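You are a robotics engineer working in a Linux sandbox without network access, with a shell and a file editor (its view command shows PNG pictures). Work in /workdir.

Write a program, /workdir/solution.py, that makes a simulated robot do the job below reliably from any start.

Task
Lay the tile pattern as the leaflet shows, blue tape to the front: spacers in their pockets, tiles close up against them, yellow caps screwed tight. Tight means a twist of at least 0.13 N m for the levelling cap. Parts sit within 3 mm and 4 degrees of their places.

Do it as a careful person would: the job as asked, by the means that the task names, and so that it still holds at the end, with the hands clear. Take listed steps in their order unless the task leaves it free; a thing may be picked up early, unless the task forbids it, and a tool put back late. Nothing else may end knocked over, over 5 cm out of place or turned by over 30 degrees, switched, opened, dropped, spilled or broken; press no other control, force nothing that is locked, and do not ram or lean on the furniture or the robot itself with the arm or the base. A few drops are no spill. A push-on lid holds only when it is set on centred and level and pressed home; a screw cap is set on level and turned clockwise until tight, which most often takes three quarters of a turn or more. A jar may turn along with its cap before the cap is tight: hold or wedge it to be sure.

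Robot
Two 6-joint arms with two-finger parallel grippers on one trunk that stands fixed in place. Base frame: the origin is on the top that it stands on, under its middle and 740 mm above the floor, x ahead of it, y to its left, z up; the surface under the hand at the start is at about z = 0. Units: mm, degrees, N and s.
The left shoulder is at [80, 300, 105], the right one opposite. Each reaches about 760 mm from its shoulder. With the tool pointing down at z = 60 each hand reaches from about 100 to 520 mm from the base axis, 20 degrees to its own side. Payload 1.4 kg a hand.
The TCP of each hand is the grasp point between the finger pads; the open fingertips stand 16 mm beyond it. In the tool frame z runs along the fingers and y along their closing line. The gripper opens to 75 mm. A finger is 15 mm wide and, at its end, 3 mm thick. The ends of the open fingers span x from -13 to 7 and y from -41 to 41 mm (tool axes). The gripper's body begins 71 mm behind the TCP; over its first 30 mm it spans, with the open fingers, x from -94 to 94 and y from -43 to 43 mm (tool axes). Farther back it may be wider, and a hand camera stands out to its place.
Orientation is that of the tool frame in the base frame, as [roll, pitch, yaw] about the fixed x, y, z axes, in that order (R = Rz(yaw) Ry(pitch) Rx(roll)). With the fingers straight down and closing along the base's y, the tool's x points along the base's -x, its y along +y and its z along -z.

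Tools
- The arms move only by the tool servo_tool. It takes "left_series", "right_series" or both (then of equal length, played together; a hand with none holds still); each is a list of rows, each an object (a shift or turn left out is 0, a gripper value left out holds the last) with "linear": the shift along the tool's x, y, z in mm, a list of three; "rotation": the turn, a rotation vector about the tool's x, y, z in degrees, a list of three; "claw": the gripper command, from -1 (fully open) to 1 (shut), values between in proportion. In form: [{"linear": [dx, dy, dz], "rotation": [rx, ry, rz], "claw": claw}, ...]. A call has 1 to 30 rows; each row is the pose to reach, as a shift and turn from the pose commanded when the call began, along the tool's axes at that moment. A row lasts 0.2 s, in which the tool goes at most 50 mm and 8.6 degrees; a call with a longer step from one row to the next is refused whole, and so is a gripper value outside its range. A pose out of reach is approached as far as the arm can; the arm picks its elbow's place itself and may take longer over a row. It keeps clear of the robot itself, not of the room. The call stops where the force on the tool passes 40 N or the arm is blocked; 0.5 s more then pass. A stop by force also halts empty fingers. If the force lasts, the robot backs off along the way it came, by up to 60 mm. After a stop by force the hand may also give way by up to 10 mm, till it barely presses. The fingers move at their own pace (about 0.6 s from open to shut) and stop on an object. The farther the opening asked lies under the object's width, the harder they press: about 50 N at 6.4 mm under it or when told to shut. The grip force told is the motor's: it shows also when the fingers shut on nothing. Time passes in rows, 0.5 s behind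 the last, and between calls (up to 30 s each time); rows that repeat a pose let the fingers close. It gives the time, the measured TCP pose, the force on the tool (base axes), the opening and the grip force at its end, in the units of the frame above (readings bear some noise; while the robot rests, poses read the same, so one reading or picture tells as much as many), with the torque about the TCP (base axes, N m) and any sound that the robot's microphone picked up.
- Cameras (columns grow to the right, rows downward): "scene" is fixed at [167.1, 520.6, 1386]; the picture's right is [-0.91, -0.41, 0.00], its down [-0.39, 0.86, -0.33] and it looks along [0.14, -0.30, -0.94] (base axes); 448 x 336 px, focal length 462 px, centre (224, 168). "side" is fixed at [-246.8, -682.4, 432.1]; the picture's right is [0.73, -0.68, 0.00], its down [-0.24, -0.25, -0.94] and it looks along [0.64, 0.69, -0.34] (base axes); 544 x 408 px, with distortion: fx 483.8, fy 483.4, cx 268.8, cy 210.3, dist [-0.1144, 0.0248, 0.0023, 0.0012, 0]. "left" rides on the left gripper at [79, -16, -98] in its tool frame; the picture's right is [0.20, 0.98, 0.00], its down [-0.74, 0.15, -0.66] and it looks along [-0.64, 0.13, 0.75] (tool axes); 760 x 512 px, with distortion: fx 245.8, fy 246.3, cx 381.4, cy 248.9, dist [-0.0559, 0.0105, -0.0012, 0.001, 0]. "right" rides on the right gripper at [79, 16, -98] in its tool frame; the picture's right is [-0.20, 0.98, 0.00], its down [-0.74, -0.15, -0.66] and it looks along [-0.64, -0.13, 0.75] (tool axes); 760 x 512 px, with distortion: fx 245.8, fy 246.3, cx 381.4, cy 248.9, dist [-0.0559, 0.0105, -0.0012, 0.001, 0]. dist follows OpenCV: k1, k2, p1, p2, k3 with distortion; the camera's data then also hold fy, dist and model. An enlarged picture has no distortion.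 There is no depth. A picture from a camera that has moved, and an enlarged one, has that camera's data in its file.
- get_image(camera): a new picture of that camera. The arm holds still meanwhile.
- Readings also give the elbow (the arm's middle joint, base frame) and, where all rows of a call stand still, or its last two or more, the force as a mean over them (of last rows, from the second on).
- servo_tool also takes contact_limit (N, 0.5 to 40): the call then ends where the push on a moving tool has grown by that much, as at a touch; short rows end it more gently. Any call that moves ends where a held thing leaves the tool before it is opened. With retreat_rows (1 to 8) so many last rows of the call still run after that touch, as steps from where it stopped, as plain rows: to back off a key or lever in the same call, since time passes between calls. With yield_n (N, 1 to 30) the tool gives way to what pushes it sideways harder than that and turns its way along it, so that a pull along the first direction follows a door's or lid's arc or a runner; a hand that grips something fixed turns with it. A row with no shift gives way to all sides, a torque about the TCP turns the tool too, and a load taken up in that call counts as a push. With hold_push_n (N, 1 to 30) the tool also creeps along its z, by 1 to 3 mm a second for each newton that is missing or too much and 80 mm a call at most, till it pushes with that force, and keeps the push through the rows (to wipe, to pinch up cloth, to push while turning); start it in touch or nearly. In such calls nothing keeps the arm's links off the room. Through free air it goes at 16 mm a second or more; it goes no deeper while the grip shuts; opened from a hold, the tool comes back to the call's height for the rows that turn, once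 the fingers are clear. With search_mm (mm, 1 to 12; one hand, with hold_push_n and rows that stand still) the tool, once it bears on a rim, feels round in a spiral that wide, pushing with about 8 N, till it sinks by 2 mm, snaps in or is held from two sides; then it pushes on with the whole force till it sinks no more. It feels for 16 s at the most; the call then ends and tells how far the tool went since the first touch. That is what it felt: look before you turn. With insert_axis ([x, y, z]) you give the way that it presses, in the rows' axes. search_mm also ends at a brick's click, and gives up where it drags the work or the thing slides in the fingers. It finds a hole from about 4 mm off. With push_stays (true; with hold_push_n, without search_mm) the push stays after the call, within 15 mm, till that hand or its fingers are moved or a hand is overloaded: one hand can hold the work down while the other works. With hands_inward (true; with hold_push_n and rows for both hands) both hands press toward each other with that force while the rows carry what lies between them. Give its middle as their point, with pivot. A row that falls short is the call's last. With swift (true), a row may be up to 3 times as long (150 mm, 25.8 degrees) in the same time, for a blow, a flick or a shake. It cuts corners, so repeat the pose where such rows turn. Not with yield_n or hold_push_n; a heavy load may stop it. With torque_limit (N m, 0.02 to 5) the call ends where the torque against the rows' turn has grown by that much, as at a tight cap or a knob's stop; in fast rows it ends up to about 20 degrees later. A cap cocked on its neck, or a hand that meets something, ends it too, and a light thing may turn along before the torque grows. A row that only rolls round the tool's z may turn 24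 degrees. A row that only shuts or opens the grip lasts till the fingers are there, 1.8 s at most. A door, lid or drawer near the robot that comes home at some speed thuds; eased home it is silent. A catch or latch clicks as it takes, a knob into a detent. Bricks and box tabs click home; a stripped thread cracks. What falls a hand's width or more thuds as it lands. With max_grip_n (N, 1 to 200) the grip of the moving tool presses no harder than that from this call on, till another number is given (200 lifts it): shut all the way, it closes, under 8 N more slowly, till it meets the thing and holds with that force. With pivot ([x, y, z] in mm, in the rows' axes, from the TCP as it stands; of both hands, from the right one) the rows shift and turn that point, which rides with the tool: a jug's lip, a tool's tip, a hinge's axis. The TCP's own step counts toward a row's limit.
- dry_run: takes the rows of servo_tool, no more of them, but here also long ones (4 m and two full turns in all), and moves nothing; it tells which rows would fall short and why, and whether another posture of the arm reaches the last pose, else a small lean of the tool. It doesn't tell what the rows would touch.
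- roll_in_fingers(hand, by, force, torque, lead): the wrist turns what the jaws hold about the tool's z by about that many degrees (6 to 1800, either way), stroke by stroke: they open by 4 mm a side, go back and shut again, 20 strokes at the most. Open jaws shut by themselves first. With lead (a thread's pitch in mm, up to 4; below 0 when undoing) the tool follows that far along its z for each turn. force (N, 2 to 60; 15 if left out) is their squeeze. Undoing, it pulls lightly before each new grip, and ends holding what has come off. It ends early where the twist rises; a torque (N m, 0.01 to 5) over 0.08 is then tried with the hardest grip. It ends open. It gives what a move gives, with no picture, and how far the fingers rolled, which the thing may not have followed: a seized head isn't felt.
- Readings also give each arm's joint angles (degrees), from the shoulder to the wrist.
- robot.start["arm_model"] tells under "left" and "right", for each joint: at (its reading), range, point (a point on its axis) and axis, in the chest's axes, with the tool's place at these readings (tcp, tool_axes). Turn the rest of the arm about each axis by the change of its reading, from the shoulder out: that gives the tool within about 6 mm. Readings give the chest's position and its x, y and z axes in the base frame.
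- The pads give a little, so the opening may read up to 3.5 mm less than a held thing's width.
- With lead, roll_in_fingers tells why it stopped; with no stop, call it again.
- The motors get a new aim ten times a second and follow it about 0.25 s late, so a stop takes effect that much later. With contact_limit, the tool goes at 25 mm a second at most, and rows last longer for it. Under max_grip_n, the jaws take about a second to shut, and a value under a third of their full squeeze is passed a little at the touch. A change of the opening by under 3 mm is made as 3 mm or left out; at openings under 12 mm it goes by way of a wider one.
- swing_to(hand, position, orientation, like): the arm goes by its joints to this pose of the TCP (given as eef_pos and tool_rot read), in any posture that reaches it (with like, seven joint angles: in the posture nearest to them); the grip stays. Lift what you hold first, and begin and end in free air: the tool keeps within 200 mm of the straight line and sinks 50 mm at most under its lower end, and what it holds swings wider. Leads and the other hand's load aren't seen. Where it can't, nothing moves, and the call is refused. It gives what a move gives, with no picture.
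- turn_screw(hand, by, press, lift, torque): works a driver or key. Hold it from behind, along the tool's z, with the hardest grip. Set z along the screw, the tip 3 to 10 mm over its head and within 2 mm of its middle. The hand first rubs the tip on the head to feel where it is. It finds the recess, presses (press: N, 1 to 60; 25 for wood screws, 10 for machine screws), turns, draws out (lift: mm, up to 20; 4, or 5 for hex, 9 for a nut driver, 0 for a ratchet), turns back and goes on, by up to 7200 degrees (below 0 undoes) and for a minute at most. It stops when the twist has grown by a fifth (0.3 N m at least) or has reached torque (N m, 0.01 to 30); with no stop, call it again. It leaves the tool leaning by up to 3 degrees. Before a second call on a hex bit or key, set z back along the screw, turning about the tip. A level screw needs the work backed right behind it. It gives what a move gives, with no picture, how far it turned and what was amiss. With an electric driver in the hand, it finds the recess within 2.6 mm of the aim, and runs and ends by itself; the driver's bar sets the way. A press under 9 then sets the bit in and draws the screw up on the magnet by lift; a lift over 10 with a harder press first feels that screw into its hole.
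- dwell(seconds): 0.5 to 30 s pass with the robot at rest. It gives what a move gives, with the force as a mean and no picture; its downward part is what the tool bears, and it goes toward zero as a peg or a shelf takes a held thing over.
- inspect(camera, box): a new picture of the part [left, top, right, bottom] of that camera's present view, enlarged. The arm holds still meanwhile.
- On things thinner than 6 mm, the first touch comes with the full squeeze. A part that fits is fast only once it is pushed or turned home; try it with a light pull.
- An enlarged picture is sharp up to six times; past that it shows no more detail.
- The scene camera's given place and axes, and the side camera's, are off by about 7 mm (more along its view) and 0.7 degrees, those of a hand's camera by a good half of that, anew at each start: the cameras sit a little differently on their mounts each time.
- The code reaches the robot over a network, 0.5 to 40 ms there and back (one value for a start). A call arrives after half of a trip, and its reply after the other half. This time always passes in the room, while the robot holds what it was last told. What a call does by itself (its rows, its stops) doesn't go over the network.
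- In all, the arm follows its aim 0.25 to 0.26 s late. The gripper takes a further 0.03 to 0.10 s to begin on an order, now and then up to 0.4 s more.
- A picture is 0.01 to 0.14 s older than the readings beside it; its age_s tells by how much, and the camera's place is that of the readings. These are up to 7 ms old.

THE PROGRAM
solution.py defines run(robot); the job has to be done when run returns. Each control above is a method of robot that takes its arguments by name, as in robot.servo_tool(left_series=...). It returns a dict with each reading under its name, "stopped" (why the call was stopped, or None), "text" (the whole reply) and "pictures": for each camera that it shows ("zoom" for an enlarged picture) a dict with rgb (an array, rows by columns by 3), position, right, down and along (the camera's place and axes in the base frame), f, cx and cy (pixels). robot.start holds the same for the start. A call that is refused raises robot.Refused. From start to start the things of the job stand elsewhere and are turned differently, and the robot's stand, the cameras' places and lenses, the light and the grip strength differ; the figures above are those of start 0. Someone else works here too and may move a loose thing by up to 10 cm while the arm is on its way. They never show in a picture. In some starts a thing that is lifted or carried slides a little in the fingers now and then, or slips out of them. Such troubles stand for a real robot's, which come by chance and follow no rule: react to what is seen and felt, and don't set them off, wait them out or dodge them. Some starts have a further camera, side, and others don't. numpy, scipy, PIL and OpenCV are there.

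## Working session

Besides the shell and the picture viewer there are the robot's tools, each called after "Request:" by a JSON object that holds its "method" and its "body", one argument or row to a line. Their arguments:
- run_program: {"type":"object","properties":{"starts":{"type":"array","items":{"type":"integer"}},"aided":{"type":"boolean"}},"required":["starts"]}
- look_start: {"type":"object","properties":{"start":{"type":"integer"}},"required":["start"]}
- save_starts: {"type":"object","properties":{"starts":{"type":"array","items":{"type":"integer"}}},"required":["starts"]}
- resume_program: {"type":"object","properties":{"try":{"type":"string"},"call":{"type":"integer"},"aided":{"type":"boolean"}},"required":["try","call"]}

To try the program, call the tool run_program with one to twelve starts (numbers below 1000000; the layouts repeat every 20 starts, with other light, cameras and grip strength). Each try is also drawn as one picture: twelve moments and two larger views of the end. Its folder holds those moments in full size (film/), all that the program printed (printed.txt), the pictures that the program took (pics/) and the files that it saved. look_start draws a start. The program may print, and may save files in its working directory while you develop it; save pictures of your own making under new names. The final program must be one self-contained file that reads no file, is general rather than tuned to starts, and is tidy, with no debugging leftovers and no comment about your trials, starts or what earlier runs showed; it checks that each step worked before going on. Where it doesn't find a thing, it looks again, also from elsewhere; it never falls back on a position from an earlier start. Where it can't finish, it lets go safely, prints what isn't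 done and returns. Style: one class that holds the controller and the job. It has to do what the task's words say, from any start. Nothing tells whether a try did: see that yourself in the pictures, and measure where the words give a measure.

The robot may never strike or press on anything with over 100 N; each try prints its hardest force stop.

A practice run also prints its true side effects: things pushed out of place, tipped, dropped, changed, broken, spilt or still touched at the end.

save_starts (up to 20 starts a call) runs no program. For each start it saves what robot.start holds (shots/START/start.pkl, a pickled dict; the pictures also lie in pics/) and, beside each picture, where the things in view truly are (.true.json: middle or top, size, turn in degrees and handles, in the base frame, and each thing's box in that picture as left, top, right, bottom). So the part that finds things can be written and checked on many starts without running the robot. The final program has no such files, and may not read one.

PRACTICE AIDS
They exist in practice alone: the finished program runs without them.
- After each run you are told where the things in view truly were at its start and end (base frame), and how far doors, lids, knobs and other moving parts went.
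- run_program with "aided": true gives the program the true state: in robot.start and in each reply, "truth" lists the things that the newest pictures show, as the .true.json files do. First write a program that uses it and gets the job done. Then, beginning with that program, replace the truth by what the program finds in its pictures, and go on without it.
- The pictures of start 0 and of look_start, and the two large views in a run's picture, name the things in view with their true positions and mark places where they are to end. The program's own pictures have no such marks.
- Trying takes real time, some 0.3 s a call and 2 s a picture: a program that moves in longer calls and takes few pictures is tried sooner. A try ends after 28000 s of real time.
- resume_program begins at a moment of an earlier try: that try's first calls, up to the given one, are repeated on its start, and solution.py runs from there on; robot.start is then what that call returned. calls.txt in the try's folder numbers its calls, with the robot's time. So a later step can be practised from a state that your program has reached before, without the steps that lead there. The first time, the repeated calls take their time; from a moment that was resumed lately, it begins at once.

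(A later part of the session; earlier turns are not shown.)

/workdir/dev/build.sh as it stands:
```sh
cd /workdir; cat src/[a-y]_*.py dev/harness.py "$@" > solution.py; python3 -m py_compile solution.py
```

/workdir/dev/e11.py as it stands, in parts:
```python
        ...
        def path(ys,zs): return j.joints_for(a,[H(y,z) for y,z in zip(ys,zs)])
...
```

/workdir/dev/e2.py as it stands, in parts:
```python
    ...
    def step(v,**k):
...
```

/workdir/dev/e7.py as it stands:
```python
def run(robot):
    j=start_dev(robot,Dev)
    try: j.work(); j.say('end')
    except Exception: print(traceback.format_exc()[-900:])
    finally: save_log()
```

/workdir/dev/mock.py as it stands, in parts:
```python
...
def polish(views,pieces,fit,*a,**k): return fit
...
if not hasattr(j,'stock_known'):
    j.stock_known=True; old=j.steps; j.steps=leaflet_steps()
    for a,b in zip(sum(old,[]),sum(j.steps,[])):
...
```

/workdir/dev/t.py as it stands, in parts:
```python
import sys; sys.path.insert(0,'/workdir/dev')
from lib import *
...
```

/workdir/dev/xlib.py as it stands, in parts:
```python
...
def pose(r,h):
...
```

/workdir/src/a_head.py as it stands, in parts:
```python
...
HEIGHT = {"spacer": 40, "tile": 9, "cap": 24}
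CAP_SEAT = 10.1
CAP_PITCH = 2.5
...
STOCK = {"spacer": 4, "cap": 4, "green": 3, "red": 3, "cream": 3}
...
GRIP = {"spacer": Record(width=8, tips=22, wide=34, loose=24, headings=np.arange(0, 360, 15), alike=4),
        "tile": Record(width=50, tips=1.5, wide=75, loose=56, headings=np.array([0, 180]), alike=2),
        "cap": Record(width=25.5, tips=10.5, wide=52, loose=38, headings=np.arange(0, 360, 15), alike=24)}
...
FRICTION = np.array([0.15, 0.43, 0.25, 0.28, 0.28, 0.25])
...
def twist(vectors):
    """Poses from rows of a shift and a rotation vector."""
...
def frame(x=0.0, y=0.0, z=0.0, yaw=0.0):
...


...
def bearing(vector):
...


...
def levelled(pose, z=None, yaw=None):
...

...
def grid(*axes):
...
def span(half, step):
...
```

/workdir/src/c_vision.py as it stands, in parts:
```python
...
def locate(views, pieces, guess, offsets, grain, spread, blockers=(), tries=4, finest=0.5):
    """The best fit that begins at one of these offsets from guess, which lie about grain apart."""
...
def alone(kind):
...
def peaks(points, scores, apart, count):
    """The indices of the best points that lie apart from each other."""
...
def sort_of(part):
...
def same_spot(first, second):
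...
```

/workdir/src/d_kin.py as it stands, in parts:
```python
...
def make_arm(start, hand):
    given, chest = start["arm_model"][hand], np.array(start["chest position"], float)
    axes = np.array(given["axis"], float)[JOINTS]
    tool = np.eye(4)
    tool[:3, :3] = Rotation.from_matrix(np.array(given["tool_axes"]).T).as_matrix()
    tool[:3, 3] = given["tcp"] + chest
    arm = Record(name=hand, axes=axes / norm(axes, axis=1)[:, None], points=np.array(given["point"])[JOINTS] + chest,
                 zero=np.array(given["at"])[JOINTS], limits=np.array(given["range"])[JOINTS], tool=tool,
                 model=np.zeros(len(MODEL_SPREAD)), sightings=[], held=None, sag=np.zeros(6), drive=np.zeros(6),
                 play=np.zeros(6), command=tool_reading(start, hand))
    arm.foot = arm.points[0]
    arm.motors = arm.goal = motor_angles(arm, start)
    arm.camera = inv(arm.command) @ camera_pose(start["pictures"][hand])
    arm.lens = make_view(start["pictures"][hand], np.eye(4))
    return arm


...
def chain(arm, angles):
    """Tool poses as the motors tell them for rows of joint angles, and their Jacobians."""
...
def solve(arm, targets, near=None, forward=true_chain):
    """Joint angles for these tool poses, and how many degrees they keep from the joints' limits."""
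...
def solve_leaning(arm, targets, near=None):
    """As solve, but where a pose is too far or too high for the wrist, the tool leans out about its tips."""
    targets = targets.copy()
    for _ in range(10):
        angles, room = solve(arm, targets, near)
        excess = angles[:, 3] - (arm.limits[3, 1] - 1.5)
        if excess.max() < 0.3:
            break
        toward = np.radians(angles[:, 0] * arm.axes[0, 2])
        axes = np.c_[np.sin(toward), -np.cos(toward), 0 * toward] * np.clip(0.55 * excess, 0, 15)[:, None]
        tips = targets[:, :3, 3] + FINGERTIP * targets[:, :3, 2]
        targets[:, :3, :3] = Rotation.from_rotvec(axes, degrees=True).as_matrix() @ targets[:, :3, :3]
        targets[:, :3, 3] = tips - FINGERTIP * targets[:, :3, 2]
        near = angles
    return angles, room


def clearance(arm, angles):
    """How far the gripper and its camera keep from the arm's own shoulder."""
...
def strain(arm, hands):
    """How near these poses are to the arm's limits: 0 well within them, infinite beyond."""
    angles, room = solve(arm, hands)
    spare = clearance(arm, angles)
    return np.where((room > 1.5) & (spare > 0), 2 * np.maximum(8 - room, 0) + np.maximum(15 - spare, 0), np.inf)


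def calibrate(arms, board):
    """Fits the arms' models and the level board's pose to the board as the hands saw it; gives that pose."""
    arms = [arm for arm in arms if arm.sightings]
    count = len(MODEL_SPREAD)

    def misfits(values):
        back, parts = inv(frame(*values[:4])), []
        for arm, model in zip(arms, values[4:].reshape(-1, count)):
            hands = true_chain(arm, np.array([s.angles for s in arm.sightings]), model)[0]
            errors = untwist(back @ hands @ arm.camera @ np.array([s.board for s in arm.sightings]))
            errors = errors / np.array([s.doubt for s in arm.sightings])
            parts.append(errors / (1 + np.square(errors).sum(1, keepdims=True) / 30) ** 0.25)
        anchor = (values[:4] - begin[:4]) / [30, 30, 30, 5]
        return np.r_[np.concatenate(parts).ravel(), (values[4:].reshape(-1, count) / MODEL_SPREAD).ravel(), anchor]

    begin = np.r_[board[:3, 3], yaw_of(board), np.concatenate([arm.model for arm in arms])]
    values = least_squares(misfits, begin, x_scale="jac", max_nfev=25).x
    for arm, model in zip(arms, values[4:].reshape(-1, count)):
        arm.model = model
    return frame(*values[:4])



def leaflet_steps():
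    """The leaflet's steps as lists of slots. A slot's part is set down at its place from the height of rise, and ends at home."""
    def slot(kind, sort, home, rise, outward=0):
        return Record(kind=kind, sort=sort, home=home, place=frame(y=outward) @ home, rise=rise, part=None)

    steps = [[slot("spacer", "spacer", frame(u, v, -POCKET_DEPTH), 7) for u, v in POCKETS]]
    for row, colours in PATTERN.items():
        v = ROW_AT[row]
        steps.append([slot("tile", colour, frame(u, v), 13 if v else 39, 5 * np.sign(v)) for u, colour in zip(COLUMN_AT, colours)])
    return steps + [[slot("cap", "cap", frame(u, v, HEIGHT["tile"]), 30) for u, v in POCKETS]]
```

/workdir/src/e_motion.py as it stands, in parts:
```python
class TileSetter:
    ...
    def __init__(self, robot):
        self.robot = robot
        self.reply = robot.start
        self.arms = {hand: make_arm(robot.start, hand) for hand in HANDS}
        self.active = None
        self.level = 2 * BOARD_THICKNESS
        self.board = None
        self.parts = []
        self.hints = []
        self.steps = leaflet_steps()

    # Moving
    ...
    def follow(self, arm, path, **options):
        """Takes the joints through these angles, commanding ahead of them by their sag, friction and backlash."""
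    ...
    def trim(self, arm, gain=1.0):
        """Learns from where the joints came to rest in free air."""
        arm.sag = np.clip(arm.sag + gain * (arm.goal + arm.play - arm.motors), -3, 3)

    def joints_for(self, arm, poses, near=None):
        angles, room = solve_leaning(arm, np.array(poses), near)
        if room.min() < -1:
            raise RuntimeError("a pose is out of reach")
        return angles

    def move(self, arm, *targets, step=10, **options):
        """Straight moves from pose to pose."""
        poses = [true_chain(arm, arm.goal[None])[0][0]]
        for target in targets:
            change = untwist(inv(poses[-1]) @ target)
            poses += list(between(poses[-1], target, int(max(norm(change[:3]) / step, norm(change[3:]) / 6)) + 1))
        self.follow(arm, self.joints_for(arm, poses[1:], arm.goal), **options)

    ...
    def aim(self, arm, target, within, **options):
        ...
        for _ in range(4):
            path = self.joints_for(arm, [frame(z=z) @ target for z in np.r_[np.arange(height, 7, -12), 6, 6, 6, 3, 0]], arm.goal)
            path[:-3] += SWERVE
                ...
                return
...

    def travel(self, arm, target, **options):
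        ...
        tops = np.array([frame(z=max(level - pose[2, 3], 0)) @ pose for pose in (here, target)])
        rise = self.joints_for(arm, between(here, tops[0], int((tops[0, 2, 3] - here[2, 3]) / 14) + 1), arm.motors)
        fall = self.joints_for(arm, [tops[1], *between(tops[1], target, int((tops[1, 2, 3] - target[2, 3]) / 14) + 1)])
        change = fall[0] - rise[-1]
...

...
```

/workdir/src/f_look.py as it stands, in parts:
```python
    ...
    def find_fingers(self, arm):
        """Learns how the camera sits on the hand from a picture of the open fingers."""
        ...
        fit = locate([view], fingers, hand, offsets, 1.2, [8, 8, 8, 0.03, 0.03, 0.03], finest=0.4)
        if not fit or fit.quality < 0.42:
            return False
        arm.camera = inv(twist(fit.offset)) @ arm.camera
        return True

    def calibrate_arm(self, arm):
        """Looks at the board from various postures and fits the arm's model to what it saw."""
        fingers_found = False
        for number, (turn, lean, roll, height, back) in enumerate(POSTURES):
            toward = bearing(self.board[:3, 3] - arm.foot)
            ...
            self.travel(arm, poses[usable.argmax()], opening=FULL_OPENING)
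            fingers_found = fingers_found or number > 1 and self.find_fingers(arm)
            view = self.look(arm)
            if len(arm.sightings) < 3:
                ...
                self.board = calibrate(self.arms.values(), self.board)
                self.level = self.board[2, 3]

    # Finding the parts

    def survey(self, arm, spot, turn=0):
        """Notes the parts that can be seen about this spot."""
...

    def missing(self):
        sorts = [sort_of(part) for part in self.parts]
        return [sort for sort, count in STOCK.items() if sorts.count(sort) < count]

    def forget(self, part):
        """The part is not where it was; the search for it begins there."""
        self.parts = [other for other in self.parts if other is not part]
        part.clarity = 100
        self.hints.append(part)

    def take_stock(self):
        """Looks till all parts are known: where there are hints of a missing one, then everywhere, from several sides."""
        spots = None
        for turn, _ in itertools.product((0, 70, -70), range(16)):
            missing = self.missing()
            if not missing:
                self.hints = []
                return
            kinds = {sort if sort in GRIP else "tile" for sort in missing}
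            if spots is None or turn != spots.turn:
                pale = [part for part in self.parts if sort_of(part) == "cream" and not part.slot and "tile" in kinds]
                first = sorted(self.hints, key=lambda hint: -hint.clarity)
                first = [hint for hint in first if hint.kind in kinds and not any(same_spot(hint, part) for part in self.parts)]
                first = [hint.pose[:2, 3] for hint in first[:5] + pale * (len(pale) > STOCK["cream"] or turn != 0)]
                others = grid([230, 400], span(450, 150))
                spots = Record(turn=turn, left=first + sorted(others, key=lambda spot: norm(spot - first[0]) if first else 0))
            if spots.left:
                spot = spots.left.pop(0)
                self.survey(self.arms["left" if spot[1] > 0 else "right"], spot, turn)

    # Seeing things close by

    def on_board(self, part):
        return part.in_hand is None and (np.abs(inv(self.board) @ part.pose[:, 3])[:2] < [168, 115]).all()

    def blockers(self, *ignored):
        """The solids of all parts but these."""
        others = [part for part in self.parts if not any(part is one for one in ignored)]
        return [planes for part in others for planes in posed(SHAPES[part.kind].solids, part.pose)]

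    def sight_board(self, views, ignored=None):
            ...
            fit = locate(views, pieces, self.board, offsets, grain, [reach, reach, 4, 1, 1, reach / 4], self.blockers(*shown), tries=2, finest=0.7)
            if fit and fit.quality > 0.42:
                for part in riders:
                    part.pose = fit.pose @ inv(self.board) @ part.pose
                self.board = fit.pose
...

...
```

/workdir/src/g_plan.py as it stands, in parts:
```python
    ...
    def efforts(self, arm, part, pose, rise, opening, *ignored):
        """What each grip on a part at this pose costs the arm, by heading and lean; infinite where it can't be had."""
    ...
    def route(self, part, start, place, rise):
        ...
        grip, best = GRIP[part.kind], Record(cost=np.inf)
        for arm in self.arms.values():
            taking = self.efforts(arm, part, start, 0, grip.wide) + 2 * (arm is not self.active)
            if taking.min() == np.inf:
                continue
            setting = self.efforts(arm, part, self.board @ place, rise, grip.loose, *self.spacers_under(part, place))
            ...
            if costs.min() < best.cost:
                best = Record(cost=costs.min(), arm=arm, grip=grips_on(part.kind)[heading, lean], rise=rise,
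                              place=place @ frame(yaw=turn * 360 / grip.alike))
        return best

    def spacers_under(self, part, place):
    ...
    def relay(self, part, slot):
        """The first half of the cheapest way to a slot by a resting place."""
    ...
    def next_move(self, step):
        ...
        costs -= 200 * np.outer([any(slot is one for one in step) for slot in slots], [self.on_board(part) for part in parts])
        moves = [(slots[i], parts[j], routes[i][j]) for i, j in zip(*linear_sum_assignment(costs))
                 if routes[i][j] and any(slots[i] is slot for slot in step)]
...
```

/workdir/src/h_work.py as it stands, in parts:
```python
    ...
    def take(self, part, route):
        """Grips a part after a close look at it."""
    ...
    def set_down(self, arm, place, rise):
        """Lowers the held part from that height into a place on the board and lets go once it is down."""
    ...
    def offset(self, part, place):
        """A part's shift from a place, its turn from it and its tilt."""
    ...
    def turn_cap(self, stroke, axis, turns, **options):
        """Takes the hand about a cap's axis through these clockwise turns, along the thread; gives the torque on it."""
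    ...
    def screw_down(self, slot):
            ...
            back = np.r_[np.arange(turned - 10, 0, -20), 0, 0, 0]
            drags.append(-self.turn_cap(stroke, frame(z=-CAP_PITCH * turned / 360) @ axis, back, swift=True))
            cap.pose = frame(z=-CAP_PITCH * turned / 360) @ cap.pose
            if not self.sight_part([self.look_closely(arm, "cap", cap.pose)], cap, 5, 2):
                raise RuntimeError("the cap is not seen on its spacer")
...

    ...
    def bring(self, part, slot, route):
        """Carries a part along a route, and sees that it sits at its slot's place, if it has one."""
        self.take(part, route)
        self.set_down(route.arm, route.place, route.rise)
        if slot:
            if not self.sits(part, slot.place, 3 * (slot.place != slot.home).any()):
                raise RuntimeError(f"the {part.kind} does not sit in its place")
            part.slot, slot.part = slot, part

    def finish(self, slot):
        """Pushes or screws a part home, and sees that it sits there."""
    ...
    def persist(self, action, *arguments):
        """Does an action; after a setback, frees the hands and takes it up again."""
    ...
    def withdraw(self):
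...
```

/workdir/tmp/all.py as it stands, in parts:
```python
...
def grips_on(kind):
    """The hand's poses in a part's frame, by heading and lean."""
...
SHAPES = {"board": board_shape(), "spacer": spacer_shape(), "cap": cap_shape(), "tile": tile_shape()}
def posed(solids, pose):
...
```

```bash
cd /workdir && cat > dev/ed.py <<'P'
def sub(f,a,b,n=1):
    f='/workdir/'+f; s=open(f).read()
    if s.count(a)!=n: print('!! NOT APPLIED',f,s.count(a),a[:80]); return
    open(f,'w').write(s.replace(a,b))
P
python3 - <<'P'
import sys; sys.path.insert(0,'/workdir/dev')
from ed import sub
sub('src/d_kin.py','''    def slot(kind, sort, home, rise, outward=0):
        return Record(kind=kind, sort=sort, home=home, place=frame(y=outward) @ home, rise=rise, part=None)
''','''    def slot(kind, sort, home, rise, outward=0, upward=0):
        return Record(kind=kind, sort=sort, home=home, place=frame(0, outward, upward) @ home, rise=rise, part=None, done=False)
''')
sub('src/d_kin.py','''frame(u, v, HEIGHT["tile"]), 30) for''','''frame(u, v, HEIGHT["tile"]), 21, upward=CAP_SEAT) for''')
sub('src/d_kin.py','''


def leaflet_steps''','''

def leaflet_steps''') if 0 else 0
s=open('src/d_kin.py').read().replace('\n\n\n\ndef leaflet_steps','\n\n\ndef leaflet_steps'); open('src/d_kin.py','w').write(s)
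sub('src/e_motion.py','''        self.hints = []
''','''        self.hints = []
        self.stock_known = False
''')
sub('src/e_motion.py','''        arm.sag = np.clip(arm.sag + gain * (arm.goal + arm.play - arm.motors), -3, 3)

    def joints_for(self, arm, poses, near=None):
        angles, room = solve_leaning(arm, np.array(poses), near)
        if room.min() < -1:
            raise RuntimeError("a pose is out of reach")
        return angles
''','''        lag = arm.goal + arm.play - arm.motors
        if np.abs(lag).max() < 2.5:
            arm.sag = np.clip(arm.sag + gain * lag, -2, 2)
        else:
            arm.command = chain(arm, (arm.motors + arm.sag + arm.drive * FRICTION)[None])[0][0]
            arm.goal = arm.motors - arm.play

    def joints_for(self, arm, poses, near=None, slack=1):
        angles, room = solve_leaning(arm, np.array(poses), near)
        if room.min() < -slack:
            raise RuntimeError("a pose is out of reach")
        return np.clip(angles, arm.limits[:, 0] + 0.4, arm.limits[:, 1] - 0.4)
''')
sub('src/e_motion.py','''        self.follow(arm, self.joints_for(arm, poses[1:], arm.goal), **options)''','''        self.follow(arm, self.joints_for(arm, poses[1:], arm.goal, 4), **options)''')
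sub('src/e_motion.py','''6, 6, 6, 3, 0]], arm.goal)''','''6, 6, 6, 3, 0]], arm.goal, 12)''')
sub('src/e_motion.py','''/ 14) + 1), arm.motors)''','''/ 14) + 1), arm.motors, 20)''')
sub('src/e_motion.py','''int((tops[1, 2, 3] - target[2, 3]) / 14) + 1)])''','''int((tops[1, 2, 3] - target[2, 3]) / 14) + 1)], None, 12)''')
sub('src/d_kin.py','''play=np.zeros(6), command''','''play=np.zeros(6), fingers_found=False, command''')
F='src/f_look.py'
sub(F,'''        if not fit or fit.quality < 0.42:
            return False
        arm.camera = inv(twist(fit.offset)) @ arm.camera
        return True
''','''        if fit and fit.quality > 0.42:
            arm.camera, arm.fingers_found = inv(twist(fit.offset)) @ arm.camera, True
''')
sub(F,'''        fingers_found = False
        for number''','''        for number''')
sub(F,'''            fingers_found = fingers_found or number > 1 and self.find_fingers(arm)
''','''            if number > 1 and not arm.fingers_found:
                self.find_fingers(arm)
''')
sub(F,'''                self.level = self.board[2, 3]

''','''                self.level = self.board[2, 3]
        if not is_calibrated(arm):
            raise RuntimeError(f"the {arm.name} arm can't be calibrated")

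''')
s=open(F).read()
i=s.index('    def missing(self):')
s=s[:i]+'''    def missing(self):
        sorts = [sort_of(part) for part in self.parts]
        return [sort for sort, count in STOCK.items() if sorts.count(sort) < count]

    def forget(self, *parts):
        """These parts are not where they were; the search for them begins there."""
        for part in parts:
            self.parts = [other for other in self.parts if other is not part]
            part.clarity = 100
            self.hints.append(part)
        self.stock_known = False

    def search(self, turn):
        """Looks from one side till no part is missing: where there are hints of one, then everywhere."""
        kinds = {sort if sort in GRIP else "tile" for sort in self.missing()}
        hints = [hint for hint in self.hints if hint.kind in kinds and not any(same_spot(hint, part) for part in self.parts)]
        spots = np.array([hint.pose[:2, 3] for hint in hints]).reshape(-1, 2)
        first = list(spots[peaks(spots, np.array([hint.clarity for hint in hints]), 60, 4)])
        pale = [part.pose[:2, 3] for part in self.parts if sort_of(part) == "cream" and "tile" in kinds]
        first += pale * (len(pale) > STOCK["cream"])
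        kin = [part.pose[:2, 3] for part in self.parts if part.kind in kinds and not self.on_board(part)]
        middle = first[0] if first else np.mean(kin, 0) if kin else self.board[:2, 3]
        for spot in first + sorted(grid([240, 370, 500], self.board[1, 3] + span(420, 140)), key=lambda spot: norm(spot - middle)):
            if self.missing():
                self.survey(self.arms["left" if spot[1] > 0 else "right"], spot, turn)

    def take_stock(self, step):
        """Searches once for whatever is missing, and again from other sides for what this step needs."""
        for turn in (0, 70, -70):
            needed = {slot.sort for slot in step if not slot.part} - {sort_of(part) for part in self.parts if not part.slot}
            if needed or not self.stock_known:
                self.search(turn)
                self.stock_known = True
        if not self.missing():
            self.hints = []

    # Seeing things close by

    def on_board(self, part):
        return part.in_hand is None and (np.abs(inv(self.board) @ part.pose[:, 3])[:2] < [168, 115]).all()

    def blockers(self, *ignored):
        """The solids of all parts but these."""
        others = [part for part in self.parts if not any(part is one for one in ignored)]
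        return [planes for part in others for planes in posed(SHAPES[part.kind].solids, part.pose)]

    def sight_board(self, views, ignored=None):
        """Finds the board anew, with what lies on it, as seen from where the hand is now."""
        riders = [part for part in self.parts if self.on_board(part)]
        shown = [part for part in riders if part is not ignored]
        pieces = alone("board") + [(SHAPES[part.kind], inv(self.board) @ part.pose) for part in shown]
        best = Record(quality=0.25, pose=None)
        for reach, grain in ((6, 2), (24, 3), (110, 6)):
            if best.quality < (0.5 if reach < 100 else 0.38):
                offsets = grid(span(reach, grain), span(reach, grain), span(3, 3), [0], [0], span(reach / 5, grain / 2))
                spread = [reach, reach, 4, 1, 1, reach / 4]
                fit = locate(views, pieces, self.board, offsets, grain, spread, self.blockers(*shown), tries=2, finest=0.7)
                best = fit if fit and fit.quality > best.quality + 0.04 else best
        if best.pose is None:
            raise RuntimeError("the board is not where it was")
        for part in riders:
            part.pose = best.pose @ inv(self.board) @ part.pose
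        self.board = best.pose

    def sight_part(self, views, part, reach, tilt=1.0, level=None):
        """Finds a part that lies within reach of where it is thought to be, or flat at this level over the board."""
        kind, grain = part.kind, max(1.5, reach / 7)
        guess, lift = (part.pose, 4) if level is None else (self.board @ levelled(inv(self.board) @ part.pose, level), 0.3)
        turn = {"tile": 0.7 * reach, "spacer": 1.5 * reach, "cap": 0.01}[kind]
        tilts = span(2 * tilt, 5)
        offsets = grid(span(reach, grain), span(reach, grain), span(lift * reach / 8, 2 * grain), tilts, tilts, span(turn, 2 * grain))
        spread = np.array([reach, reach, lift, tilt, tilt, turn])
        blockers = self.blockers(part) + posed(SHAPES["board"].solids, self.board) * (level is not None)
        fit = locate(views, alone(kind), guess, offsets, grain, spread, blockers, tries=3)
        if not fit or fit.quality < (0.4 if norm(fit.offset[:2]) < 8 else 0.55):
            return False
        part.pose = polish(views, alone(kind), fit, guess, spread, blockers).pose
        return True

    def sight_held(self, arm, views):
        """Finds how the held part sits in the fingers."""
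        part, hand = arm.held, self.hand(arm)
        pinch = frame(z=GRIP[part.kind].tips + 4, yaw=bearing(inv(part.in_hand)[:3, 1]) - 90)
        spin = {"tile": 1, "spacer": 10, "cap": 0.01}[part.kind]
        pieces, guess, spread = [(SHAPES[part.kind], inv(pinch))], hand @ part.in_hand @ pinch, np.array([5, 2, 5, 1.5, 8, spin])
        offsets = grid(span(9, 1.5), span(3, 1.5), span(9, 1.5), [0], span(15, 3.75), span(spin, 5))
        blockers = self.blockers(part) + posed(SHAPES["board"].solids, self.board)
        fit = locate(views, pieces, guess, offsets, 1.5, spread, blockers, tries=3)
        if not fit or fit.quality < 0.3:
            raise RuntimeError(f"the {part.kind} is not seen in the fingers")
        part.pose = polish(views, pieces, fit, guess, spread, blockers).pose @ inv(pinch)
        part.in_hand = inv(hand) @ part.pose
'''
open(F,'w').write(s)
sub('src/d_kin.py','''def calibrate(arms, board):''','''def is_calibrated(arm):
    return arm.fingers_found and len(arm.sightings) >= 4


def calibrate(arms, board):''')
sub('src/g_plan.py','''        for arm in self.arms.values():
            taking = self.efforts(arm, part, start, 0, grip.wide) + 2 * (arm is not self.active)
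''','''        for opening, arm in itertools.product((grip.wide, grip.loose), self.arms.values()):
            taking = self.efforts(arm, part, start, 0, opening) + 2 * (arm is not self.active) + 30 * (opening < grip.wide)
''')
sub('src/g_plan.py','''            if taking.min() == np.inf:
''','''            if taking.min() >= best.cost:
''')
sub('src/g_plan.py','''grip=grips_on(part.kind)[heading, lean], rise=rise,
''','''grip=grips_on(part.kind)[heading, lean], opening=opening, rise=rise,
''')
s=open('src/g_plan.py').read()
i=s.index('        moves = [(slots[i]')
s=s[:i]+'''        shares = set(zip(*linear_sum_assignment(costs)))
        moves = [((i, j) not in shares, route.cost < np.inf, not self.on_board(parts[j]), slots[i].place[0, 3] == 0, route.cost, i, j)
                 for i, row in enumerate(routes) for j, route in enumerate(row) if route and any(slots[i] is slot for slot in step)]
        for *_, cost, i, j in sorted(moves):
            route = routes[i][j] if cost < np.inf else self.relay(parts[j], slots[i])
            if route:
                return parts[j], slots[i] if cost < np.inf else None, route
        self.forget(*parts)
        raise RuntimeError(f"no {step[0].kind} can be brought to its place")

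    def stroke_for(self, slot):
        """The arm that turns a slot's cap best, its grip at the start of a stroke and how far the stroke goes."""
        best = Record(cost=np.inf)
        for arm in self.arms.values():
            costs = self.efforts(arm, slot.part, self.board @ slot.home, 30, GRIP["cap"].loose, *self.spacers_under(slot.part, slot.home))
            for count in range(4, 15):
                worst = np.max([np.roll(costs, back, 0) for back in range(count)], 0) - 6 * count + 8 * (arm is not self.active)
                if worst.min() < best.cost:
                    grip = grips_on("cap")[np.unravel_index(worst.argmin(), worst.shape)]
                    best = Record(cost=worst.min(), arm=arm, grip=frame(z=2) @ grip, sweep=15 * (count - 1))
        if best.cost == np.inf:
            raise RuntimeError("the cap can't be turned")
        return best
'''
open('src/g_plan.py','w').write(s)
P
cat > /tmp/m1.py <<'P'
j.parts=[p for p in j.parts if not(p.kind=="tile" and p.pose[2,3]>31)]
print(j.missing())
for st in j.steps: j.persist(j.do_step,st)
j.withdraw()
P
python3 dev/mock.py 013_start9 172 "$(cat /tmp/m1.py)" ' ' 2>&1 | grep -v "aim\|sight\|took\|lower" | cut -c1-130 | head -100
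```

```text
[]
[177 13s] SETBACK a pose is out of reach
[264 140s] SETBACK a pose is out of reach
[278 159s] SETBACK a pose is out of reach
[291 171s] SETBACK a pose is out of reach
[304 183s] SETBACK a pose is out of reach
[317 195s] SETBACK a pose is out of reach
[330 207s] SETBACK a pose is out of reach
[343 219s] SETBACK a pose is out of reach
[356 231s] SETBACK a pose is out of reach
[172 0s] bring red 309.1 200.4 left cost 23 lean 20 to 104.0 0.0 0.0 
[177 13s] SETBACK a pose is out of reach
[186 22s]   check q 0.80 0.80 -45.0 -80.0 0.0 -0.0 -0.0 160.0
[186 22s] bring red 231.6 -12.2 right cost 28 lean 16 to 104.0 0.0 0.0 
[201 46s]   check q 0.80 0.80 104.0 0.0 0.0 0.0 0.0 -180.0
[201 46s]   done 0.0 0.0 0.0 0.0 0.0
[201 46s] bring cream 416.1 -324.2 right cost 10 lean 0 to 104.0 59.0 0.0 
[216 72s]   check q 0.80 0.80 104.1 59.1 -0.0 0.0 -0.0 -0.0
[220 81s]   check q 0.80 0.80 104.1 59.1 0.0 0.0 -0.0 -0.0
[226 87s]   check q 0.80 0.80 104.1 55.7 0.0 0.0 -0.0 -0.0
[232 92s]   check q 0.80 0.80 104.1 54.6 0.0 0.0 -0.0 -0.0
[232 92s]   done 0.1 0.6 0.0 0.0 0.0
[232 92s] bring green 412.9 200.0 left cost 12 lean 0 to -104.0 59.0 0.0 
[247 118s]   check q 0.80 0.80 -104.0 59.0 -0.0 0.0 -0.0 -0.0
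[253 124s]   check q 0.80 0.80 -104.0 55.7 0.0 0.0 -0.0 -0.0
[259 129s]   check q 0.80 0.80 -104.0 54.6 -0.0 0.0 -0.0 -0.0
[259 129s]   done 0.0 0.6 -0.0 0.0 0.0
[259 129s] bring red 308.7 330.2 left cost 18 lean 8 to 0.0 59.0 0.0 
[264 140s] SETBACK a pose is out of reach
[274 154s]   check q 0.80 0.80 -45.0 -80.0 0.0 0.0 -0.0 -20.0
[274 154s] bring red 231.5 -12.3 left cost 28 lean 8 to 0.0 59.0 0.0 
[278 159s] SETBACK a pose is out of reach
[287 166s]   check q 0.80 0.80 -45.0 -80.0 -0.0 0.0 -0.0 -20.0
[287 166s] bring red 231.5 -12.3 left cost 28 lean 8 to 0.0 59.0 0.0 
[291 171s] SETBACK a pose is out of reach
[300 178s]   check q 0.80 0.80 -45.0 -80.0 0.0 0.0 -0.0 -20.0
[300 178s] bring red 231.5 -12.3 left cost 28 lean 8 to 0.0 59.0 0.0 
[304 183s] SETBACK a pose is out of reach
[313 190s]   check q 0.80 0.80 -45.0 -80.0 0.0 0.0 -0.0 -20.0
[313 190s] bring red 231.5 -12.3 left cost 28 lean 8 to 0.0 59.0 0.0 
[317 195s] SETBACK a pose is out of reach
[326 202s]   check q 0.80 0.80 -45.0 -80.0 0.0 0.0 -0.0 -20.0
[326 202s] bring red 231.5 -12.3 left cost 28 lean 8 to 0.0 59.0 0.0 
[330 207s] SETBACK a pose is out of reach
[339 214s]   check q 0.80 0.80 -45.0 -80.0 0.0 0.0 -0.0 -20.0
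[339 214s] bring red 231.5 -12.3 left cost 28 lean 8 to 0.0 59.0 0.0 
[343 219s] SETBACK a pose is out of reach
[352 226s]   check q 0.80 0.80 -45.0 -80.0 -0.0 0.0 -0.0 -20.0
[352 226s] bring red 231.5 -12.3 left cost 28 lean 8 to 0.0 59.0 0.0 
[356 231s] SETBACK a pose is out of reach

end t 231 calls 356 cpu 5
Traceback (most recent call last):
  File "/workdir/dev/mock.py", line 50, in <module>
    try: exec(sys.argv[3])
         ~~~~^^^^^^^^^^^^^
  File "<string>", line 3, in <module>
  File "all", line 1407, in persist
RuntimeError: a pose is out of reach
```

```bash
cd /workdir && cat > /tmp/m1.py <<'P'
j.parts=[p for p in j.parts if not(p.kind=="tile" and p.pose[2,3]>31)]
def sb(e):
    print([f.name for f in traceback.extract_tb(e.__traceback__)][-5:]); 
    tb=e.__traceback__
    while tb.tb_next: tb=tb.tb_next
    L=tb.tb_frame.f_locals; print(L.get('room'), L.get('angles'), L['arm'].limits.T, L['arm'].goal); raise SystemExit
j.setback=sb
for st in j.steps: j.persist(j.do_step,st)
P
python3 dev/mock.py 013_start9 172 "$(cat /tmp/m1.py)" 2>&1 | cut -c1-160 | head -40
```

```text
['bring', 'bring', 'set_down', 'travel', 'joints_for']
[-90.   -90.     8.97] [[ 59.83  60.14  15.75  80.94  78.   -26.95]
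 [ 59.85  65.46   7.21  85.58  78.01 -26.95]
 [ 59.86  60.78  18.74  79.03  78.01 -26.97]] [[-148.  -88.    2.  -88.    2. -118.]
 [ 173.  118.  175.   88.  178.  118.]] [ 17.81  -1.36 124.24  48.34  69.77 -70.55]
end t 13 calls 177 cpu 1
```

```bash
cd /workdir && python3 dev/mock.py 013_start9 172 '
a=j.arms["left"]
for lean in (0,8,16,20):
    out=[]
    for r in (380,420,450,480,510,540):
        for hd in (0,90):
            P=frame(*a.foot[:2],25,-30)@frame(x=r,yaw=hd)@grips_on("tile")[0,lean//4]
            q,room=solve(a,np.array([P,frame(z=75)@P])); out.append("%3.0f/%3.0f%s"%(q[0,2],q[1,2]," " if room[0]>1.5 else "*"))
        out.append("|")
    print(lean," ".join(out))
'
```

```text
0  77/ 60   92/ 77  |  59/ 32   78/ 60  |  38/ 30   65/ 43  |  30/ 30*  48/ 10  |  30/ 30*   2/ 30* |  30/ 30*  30/ 30* |
8  89/ 74   92/ 76  |  75/ 57   78/ 60  |  61/ 36   65/ 42  |  42/ 30   48/  4  |  30/ 30*   1/ 30* |  30/ 30*  30/ 30* |
16 101/ 86   91/ 76  |  88/ 73   77/ 59  |  78/ 60   64/ 41  |  65/ 42   47/ 19  |  47/ -3    0/ 30* |  -0/ 30*  30/ 30* |
20 106/ 92   91/ 76  |  95/ 80   77/ 59  |  85/ 69   64/ 41  |  73/ 55   47/ 36  |  59/ 32   24/ 30* |  38/ 30   30/ 30* |
end t 0 calls 172 cpu 1
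```

```bash
cd /workdir && python3 - <<'P'
import sys; sys.path.insert(0,'/workdir/dev')
from ed import sub
sub('src/d_kin.py','''    """As solve, but where a pose is too far or too high for the wrist, the tool leans out about its tips."""
    targets = targets.copy()
    for _ in range(10):
        angles, room = solve(arm, targets, near)
        excess = angles[:, 3] - (arm.limits[3, 1] - 1.5)
        if excess.max() < 0.3:
            break
''','''    """As solve, but a pose too far for the elbow is drawn in, and one too high for the wrist leans out about the tips."""
    targets = targets.copy()
    for _ in range(16):
        angles, room = solve(arm, targets, near)
        inward = arm.foot[:2] - targets[:, :2, 3]
        far = ((angles[:, 2] < 16) | (room == -90)) & (norm(inward, axis=1) > 380)
        if far.any():
            targets[far, :2, 3] += 0.012 * inward[far]
            continue
        excess = angles[:, 3] - (arm.limits[3, 1] - 1.5)
        if excess.max() < 0.3:
            break
''')
sub('src/d_kin.py','''    spare = clearance(arm, angles)
    return np.where((room > 1.5) & (spare > 0), 2 * np.maximum(8 - room, 0) + np.maximum(15 - spare, 0), np.inf)
''','''    spare, bend = clearance(arm, angles), angles[:, 2] - 25
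    cost = 2 * np.maximum(8 - room, 0) + np.maximum(15 - spare, 0) + np.maximum(15 - bend, 0)
    return np.where((room > 1.5) & (spare > 0) & (bend > 0), cost, np.inf)
''')
sub('src/g_plan.py','''            if taking.min() >= best.cost:
                continue
''','''            for tried in self.failed_routes:
                if tried.arm is arm and tried.kind == part.kind:
                    taking += 4
                    taking[tried.heading] += 8
            if taking.min() >= best.cost:
                continue
''')
sub('src/g_plan.py','''                best = Record(cost=costs.min(), arm=arm, grip=grips_on(part.kind)[heading, lean], opening=opening, rise=rise,
                              place=place @ frame(yaw=turn * 360 / grip.alike))''','''                best = Record(cost=costs.min(), arm=arm, kind=part.kind, heading=heading, grip=grips_on(part.kind)[heading, lean],
                              opening=opening, rise=rise, place=place @ frame(yaw=turn * 360 / grip.alike))''')
sub('src/e_motion.py','''        self.stock_known = False
''','''        self.stock_known = False
        self.failed_routes = []
''')
sub('src/h_work.py','''        self.take(part, route)
        self.set_down(route.arm, route.place, route.rise)
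''','''        self.failed_routes.append(route)
        self.take(part, route)
        self.set_down(route.arm, route.place, route.rise)
''')
sub('src/h_work.py','''            part.slot, slot.part = slot, part
''','''            part.slot, slot.part = slot, part
        self.failed_routes = []
''')
sub('dev/mock.py',"j.stock_known=True;","j.stock_known=True; j.failed_routes=[];")
P
cat > /tmp/m1.py <<'P'
j.parts=[p for p in j.parts if not(p.kind=="tile" and p.pose[2,3]>31)]
for st in j.steps: j.persist(j.do_step,st)
j.withdraw()
P
python3 dev/mock.py 013_start9 172 "$(cat /tmp/m1.py)" ' ' 2>&1 | grep -v "aim\|sight\|took\|lower\|check" | cut -c1-130 | head -70
```

```text
[588 658s] SETBACK the cap does not get tight
[793 1007s] SETBACK the cap does not get tight
[998 1359s] SETBACK the cap does not get tight
[1203 1711s] SETBACK the cap does not get tight
[1409 2066s] SETBACK the cap does not get tight
[1615 2422s] SETBACK the cap does not get tight
[1821 2780s] SETBACK the cap does not get tight
[2027 3139s] SETBACK the cap does not get tight
[172 0s] bring red 309.1 200.4 left cost 2 lean 0 to -90.0 -80.0 0.0 RELAY
[187 27s] bring red 230.6 32.8 right cost 2 lean 0 to 104.0 0.0 0.0 
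[202 51s]   done 0.1 0.0 0.0 0.0 0.0
[202 51s] bring cream 416.1 -324.2 right cost 10 lean 0 to 104.0 59.0 0.0 
[233 97s]   done 0.1 0.6 0.0 0.0 0.0
[233 97s] bring green 412.9 200.0 left cost 12 lean 0 to -104.0 59.0 0.0 
[260 134s]   done 0.0 0.6 0.0 0.0 0.0
[260 134s] bring red 308.7 330.2 left cost 18 lean 8 to 0.0 59.0 0.0 
[287 171s]   done -0.1 0.6 0.0 0.0 0.0
[287 171s] bring red 203.7 329.2 left cost 10 lean 0 to -104.0 -59.0 0.0 
[314 206s]   done -0.0 -0.6 0.0 0.0 0.0
[314 206s] bring cream 311.1 -321.1 right cost 12 lean 0 to 104.0 -59.0 0.0 
[341 243s]   done 0.1 -0.5 0.0 0.0 0.0
[341 243s] bring green 204.1 197.3 left cost 12 lean 0 to 0.0 -59.0 0.0 
[367 277s]   done -0.1 -0.5 0.0 0.0 0.0
[367 277s] bring cap 365.0 -496.9 right cost 2 lean 0 to -52.0 -27.0 19.1 
[383 303s]   stroke right sweep 195 lean 0 cost -84
[390 319s]   spin at -51.9 -26.9 6.1 miss 0.0 -0.0 0.0 -> 195 False T 0.00 w 24.0
[395 327s]   spin at -51.9 -26.9 4.7 miss -0.0 0.0 -0.0 -> 195 False T 0.00 w 24.0
[400 336s]   spin at -51.9 -26.9 3.4 miss -0.0 0.0 -0.0 -> 195 False T 0.00 w 24.0
[405 344s]   spin at -51.9 -26.9 2.0 miss -0.0 0.0 -0.0 -> 195 False T 0.00 w 24.0
[410 353s]   spin at -51.9 -26.9 0.7 miss -0.0 0.0 -0.0 -> 195 False T 0.00 w 24.0
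[415 362s]   spin at -51.9 -26.9 -0.7 miss -0.0 0.0 -0.0 -> 195 False T 0.00 w 24.0
[420 370s]   spin at -51.8 -26.9 -2.0 miss -0.0 0.0 -0.0 -> 195 False T 0.00 w 24.0
[425 379s]   spin at -51.8 -26.9 -3.4 miss -0.0 0.0 -0.0 -> 195 False T 0.00 w 24.0
[430 387s]   spin at -51.8 -26.9 -4.7 miss -0.0 0.0 -0.0 -> 195 False T 0.00 w 24.0
[435 396s]   spin at -51.8 -26.9 -6.1 miss -0.0 0.0 -0.0 -> 195 False T 0.00 w 24.0
[440 405s]   spin at -51.8 -26.9 -7.4 miss -0.0 0.0 -0.0 -> 195 False T 0.00 w 24.0
[445 413s]   spin at -51.8 -26.8 -8.8 miss -0.0 0.0 -0.0 -> 195 False T 0.00 w 24.0
[450 422s]   spin at -51.8 -26.8 -10.1 miss -0.0 0.0 -0.0 -> 195 False T 0.00 w 24.0
[455 430s]   spin at -51.8 -26.8 -11.5 miss -0.0 0.0 -0.0 -> 195 False T 0.00 w 24.0
[460 439s]   spin at -51.8 -26.8 -12.9 miss -0.0 0.0 -0.0 -> 195 False T 0.00 w 24.0
[465 448s]   spin at -51.8 -26.8 -14.2 miss -0.0 0.0 -0.0 -> 195 False T 0.00 w 6.5
[470 456s]   spin at -51.8 -26.8 -15.6 miss -0.0 0.0 -0.0 -> 195 False T 0.00 w 6.5
[475 465s]   spin at -51.8 -26.8 -16.9 miss -0.0 0.0 -0.0 -> 195 False T 0.00 w 6.5
[480 473s]   spin at -51.8 -26.8 -18.3 miss -0.0 0.0 -0.0 -> 195 False T 0.00 w 6.5
[485 482s]   spin at -51.8 -26.8 -19.6 miss -0.0 0.0 -0.0 -> 195 False T 0.00 w 6.5
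[490 491s]   spin at -51.8 -26.8 -21.0 miss -0.0 0.0 -0.0 -> 195 False T 0.00 w 6.5
[495 499s]   spin at -51.8 -26.8 -22.3 miss -0.0 0.0 -0.0 -> 195 False T 0.00 w 6.5
[500 508s]   spin at -51.8 -26.8 -23.7 miss -0.0 0.0 -0.0 -> 195 False T 0.00 w 6.5
[505 516s]   spin at -51.8 -26.8 -25.0 miss -0.0 0.0 -0.0 -> 195 False T 0.00 w 6.5
[510 525s]   spin at -51.8 -26.8 -26.4 miss -0.0 0.0 -0.0 -> 195 False T 0.00 w 6.5
[515 534s]   spin at -51.8 -26.8 -27.8 miss -0.0 0.0 -0.0 -> 195 False T 0.00 w 6.5
[520 542s]   spin at -51.8 -26.8 -29.1 miss -0.0 0.0 -0.0 -> 195 False T 0.00 w 6.5
[525 551s]   spin at -51.8 -26.8 -30.5 miss -0.0 0.0 -0.0 -> 195 False T 0.00 w 6.5
[530 559s]   spin at -51.7 -26.8 -31.8 miss -0.0 0.0 -0.0 -> 195 False T 0.00 w 6.5
[535 568s]   spin at -51.7 -26.8 -33.2 miss -0.0 0.0 -0.0 -> 195 False T 0.00 w 6.5
[540 577s]   spin at -51.7 -26.8 -34.5 miss -0.0 0.0 -0.0 -> 195 False T 0.00 w 6.5
[545 585s]   spin at -51.7 -26.8 -35.9 miss -0.0 0.0 -0.0 -> 195 False T 0.00 w 6.5
[550 594s]   spin at -51.7 -26.8 -37.2 miss -0.0 0.0 -0.0 -> 195 False T 0.00 w 6.5
[555 603s]   spin at -51.7 -26.8 -38.6 miss -0.0 0.0 -0.0 -> 195 False T 0.00 w 6.5
[560 611s]   spin at -51.7 -26.8 -39.9 miss -0.0 0.0 -0.0 -> 195 False T 0.00 w 6.5
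[565 620s]   spin at -51.7 -26.8 -41.3 miss -0.0 0.0 -0.0 -> 195 False T 0.00 w 6.5
[570 628s]   spin at -51.7 -26.8 -42.6 miss -0.0 0.0 -0.0 -> 195 False T 0.00 w 6.5
[575 637s]   spin at -51.7 -26.8 -44.0 miss -0.0 0.0 -0.0 -> 195 False T 0.00 w 6.5
[580 646s]   spin at -51.7 -26.8 -45.4 miss -0.0 0.0 -0.0 -> 195 False T 0.00 w 6.5
[585 654s]   spin at -51.7 -26.8 -46.7 miss -0.0 0.0 -0.0 -> 195 False T 0.00 w 6.5
[588 658s] SETBACK the cap does not get tight
[589 659s]   stroke right sweep 195 lean 0 cost -84
[595 668s]   spin at -51.7 -26.8 -48.1 miss 0.0 -0.0 0.0 -> 195 False T 0.00 w 6.5
[600 677s]   spin at -51.7 -26.8 -49.4 miss -0.0 0.0 -0.0 -> 195 False T 0.00 w 6.5
[605 685s]   spin at -51.7 -26.8 -50.8 miss -0.0 0.0 -0.0 -> 195 False T 0.00 w 6.5
```

```bash
cd /workdir && python3 - <<'P'
import sys; sys.path.insert(0,'/workdir/dev')
from ed import sub
sub('src/h_work.py','''            drags.append(-self.turn_cap(stroke, frame(z=-CAP_PITCH * turned / 360) @ axis, back, swift=True))
            cap.pose = frame(z=-CAP_PITCH * turned / 360) @ cap.pose
''','''            sunk = frame(z=-min(CAP_PITCH * turned / 360, height))
            drags.append(-self.turn_cap(stroke, sunk @ axis, back, swift=True))
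            cap.pose = sunk @ cap.pose
''')
P
python3 dev/mock.py 013_start9 172 "$(cat /tmp/m1.py)" ' ' 2>&1 | grep "cap\|stroke\|tighten\|SETB\|end t\|Error" | cut -c1-130 | head -20; sh dev/build.sh dev/e7.py
```

```text
[367 277s] bring cap 365.0 -496.9 right cost 2 lean 0 to -52.0 -27.0 19.1 
[383 303s]   stroke right sweep 195 lean 0 cost -84
[420 367s]   tighten at -51.9 -26.9 0.0 drag 0.00 turned 1 0.25 0.25
[424 369s] bring cap 429.9 -481.0 right cost 0 lean 0 to -52.0 27.0 19.1 
[439 391s]   stroke right sweep 195 lean 4 cost -82
[476 456s]   tighten at -51.9 27.1 0.0 drag 0.00 turned 1 0.25 0.25
[480 458s] bring cap 191.9 -477.8 right cost 0 lean 0 to 52.0 -27.0 19.1 
[495 480s]   stroke right sweep 195 lean 0 cost -84
[532 545s]   tighten at 52.2 -26.9 0.0 drag 0.00 turned 1 0.25 0.25
[536 547s] bring cap 252.6 -473.5 right cost 0 lean 0 to 52.0 27.0 19.1 
[551 568s]   stroke right sweep 195 lean 0 cost -84
[588 633s]   tighten at 52.2 27.1 0.0 drag 0.00 turned 1 0.25 0.25
end t 642 calls 595 cpu 10
```

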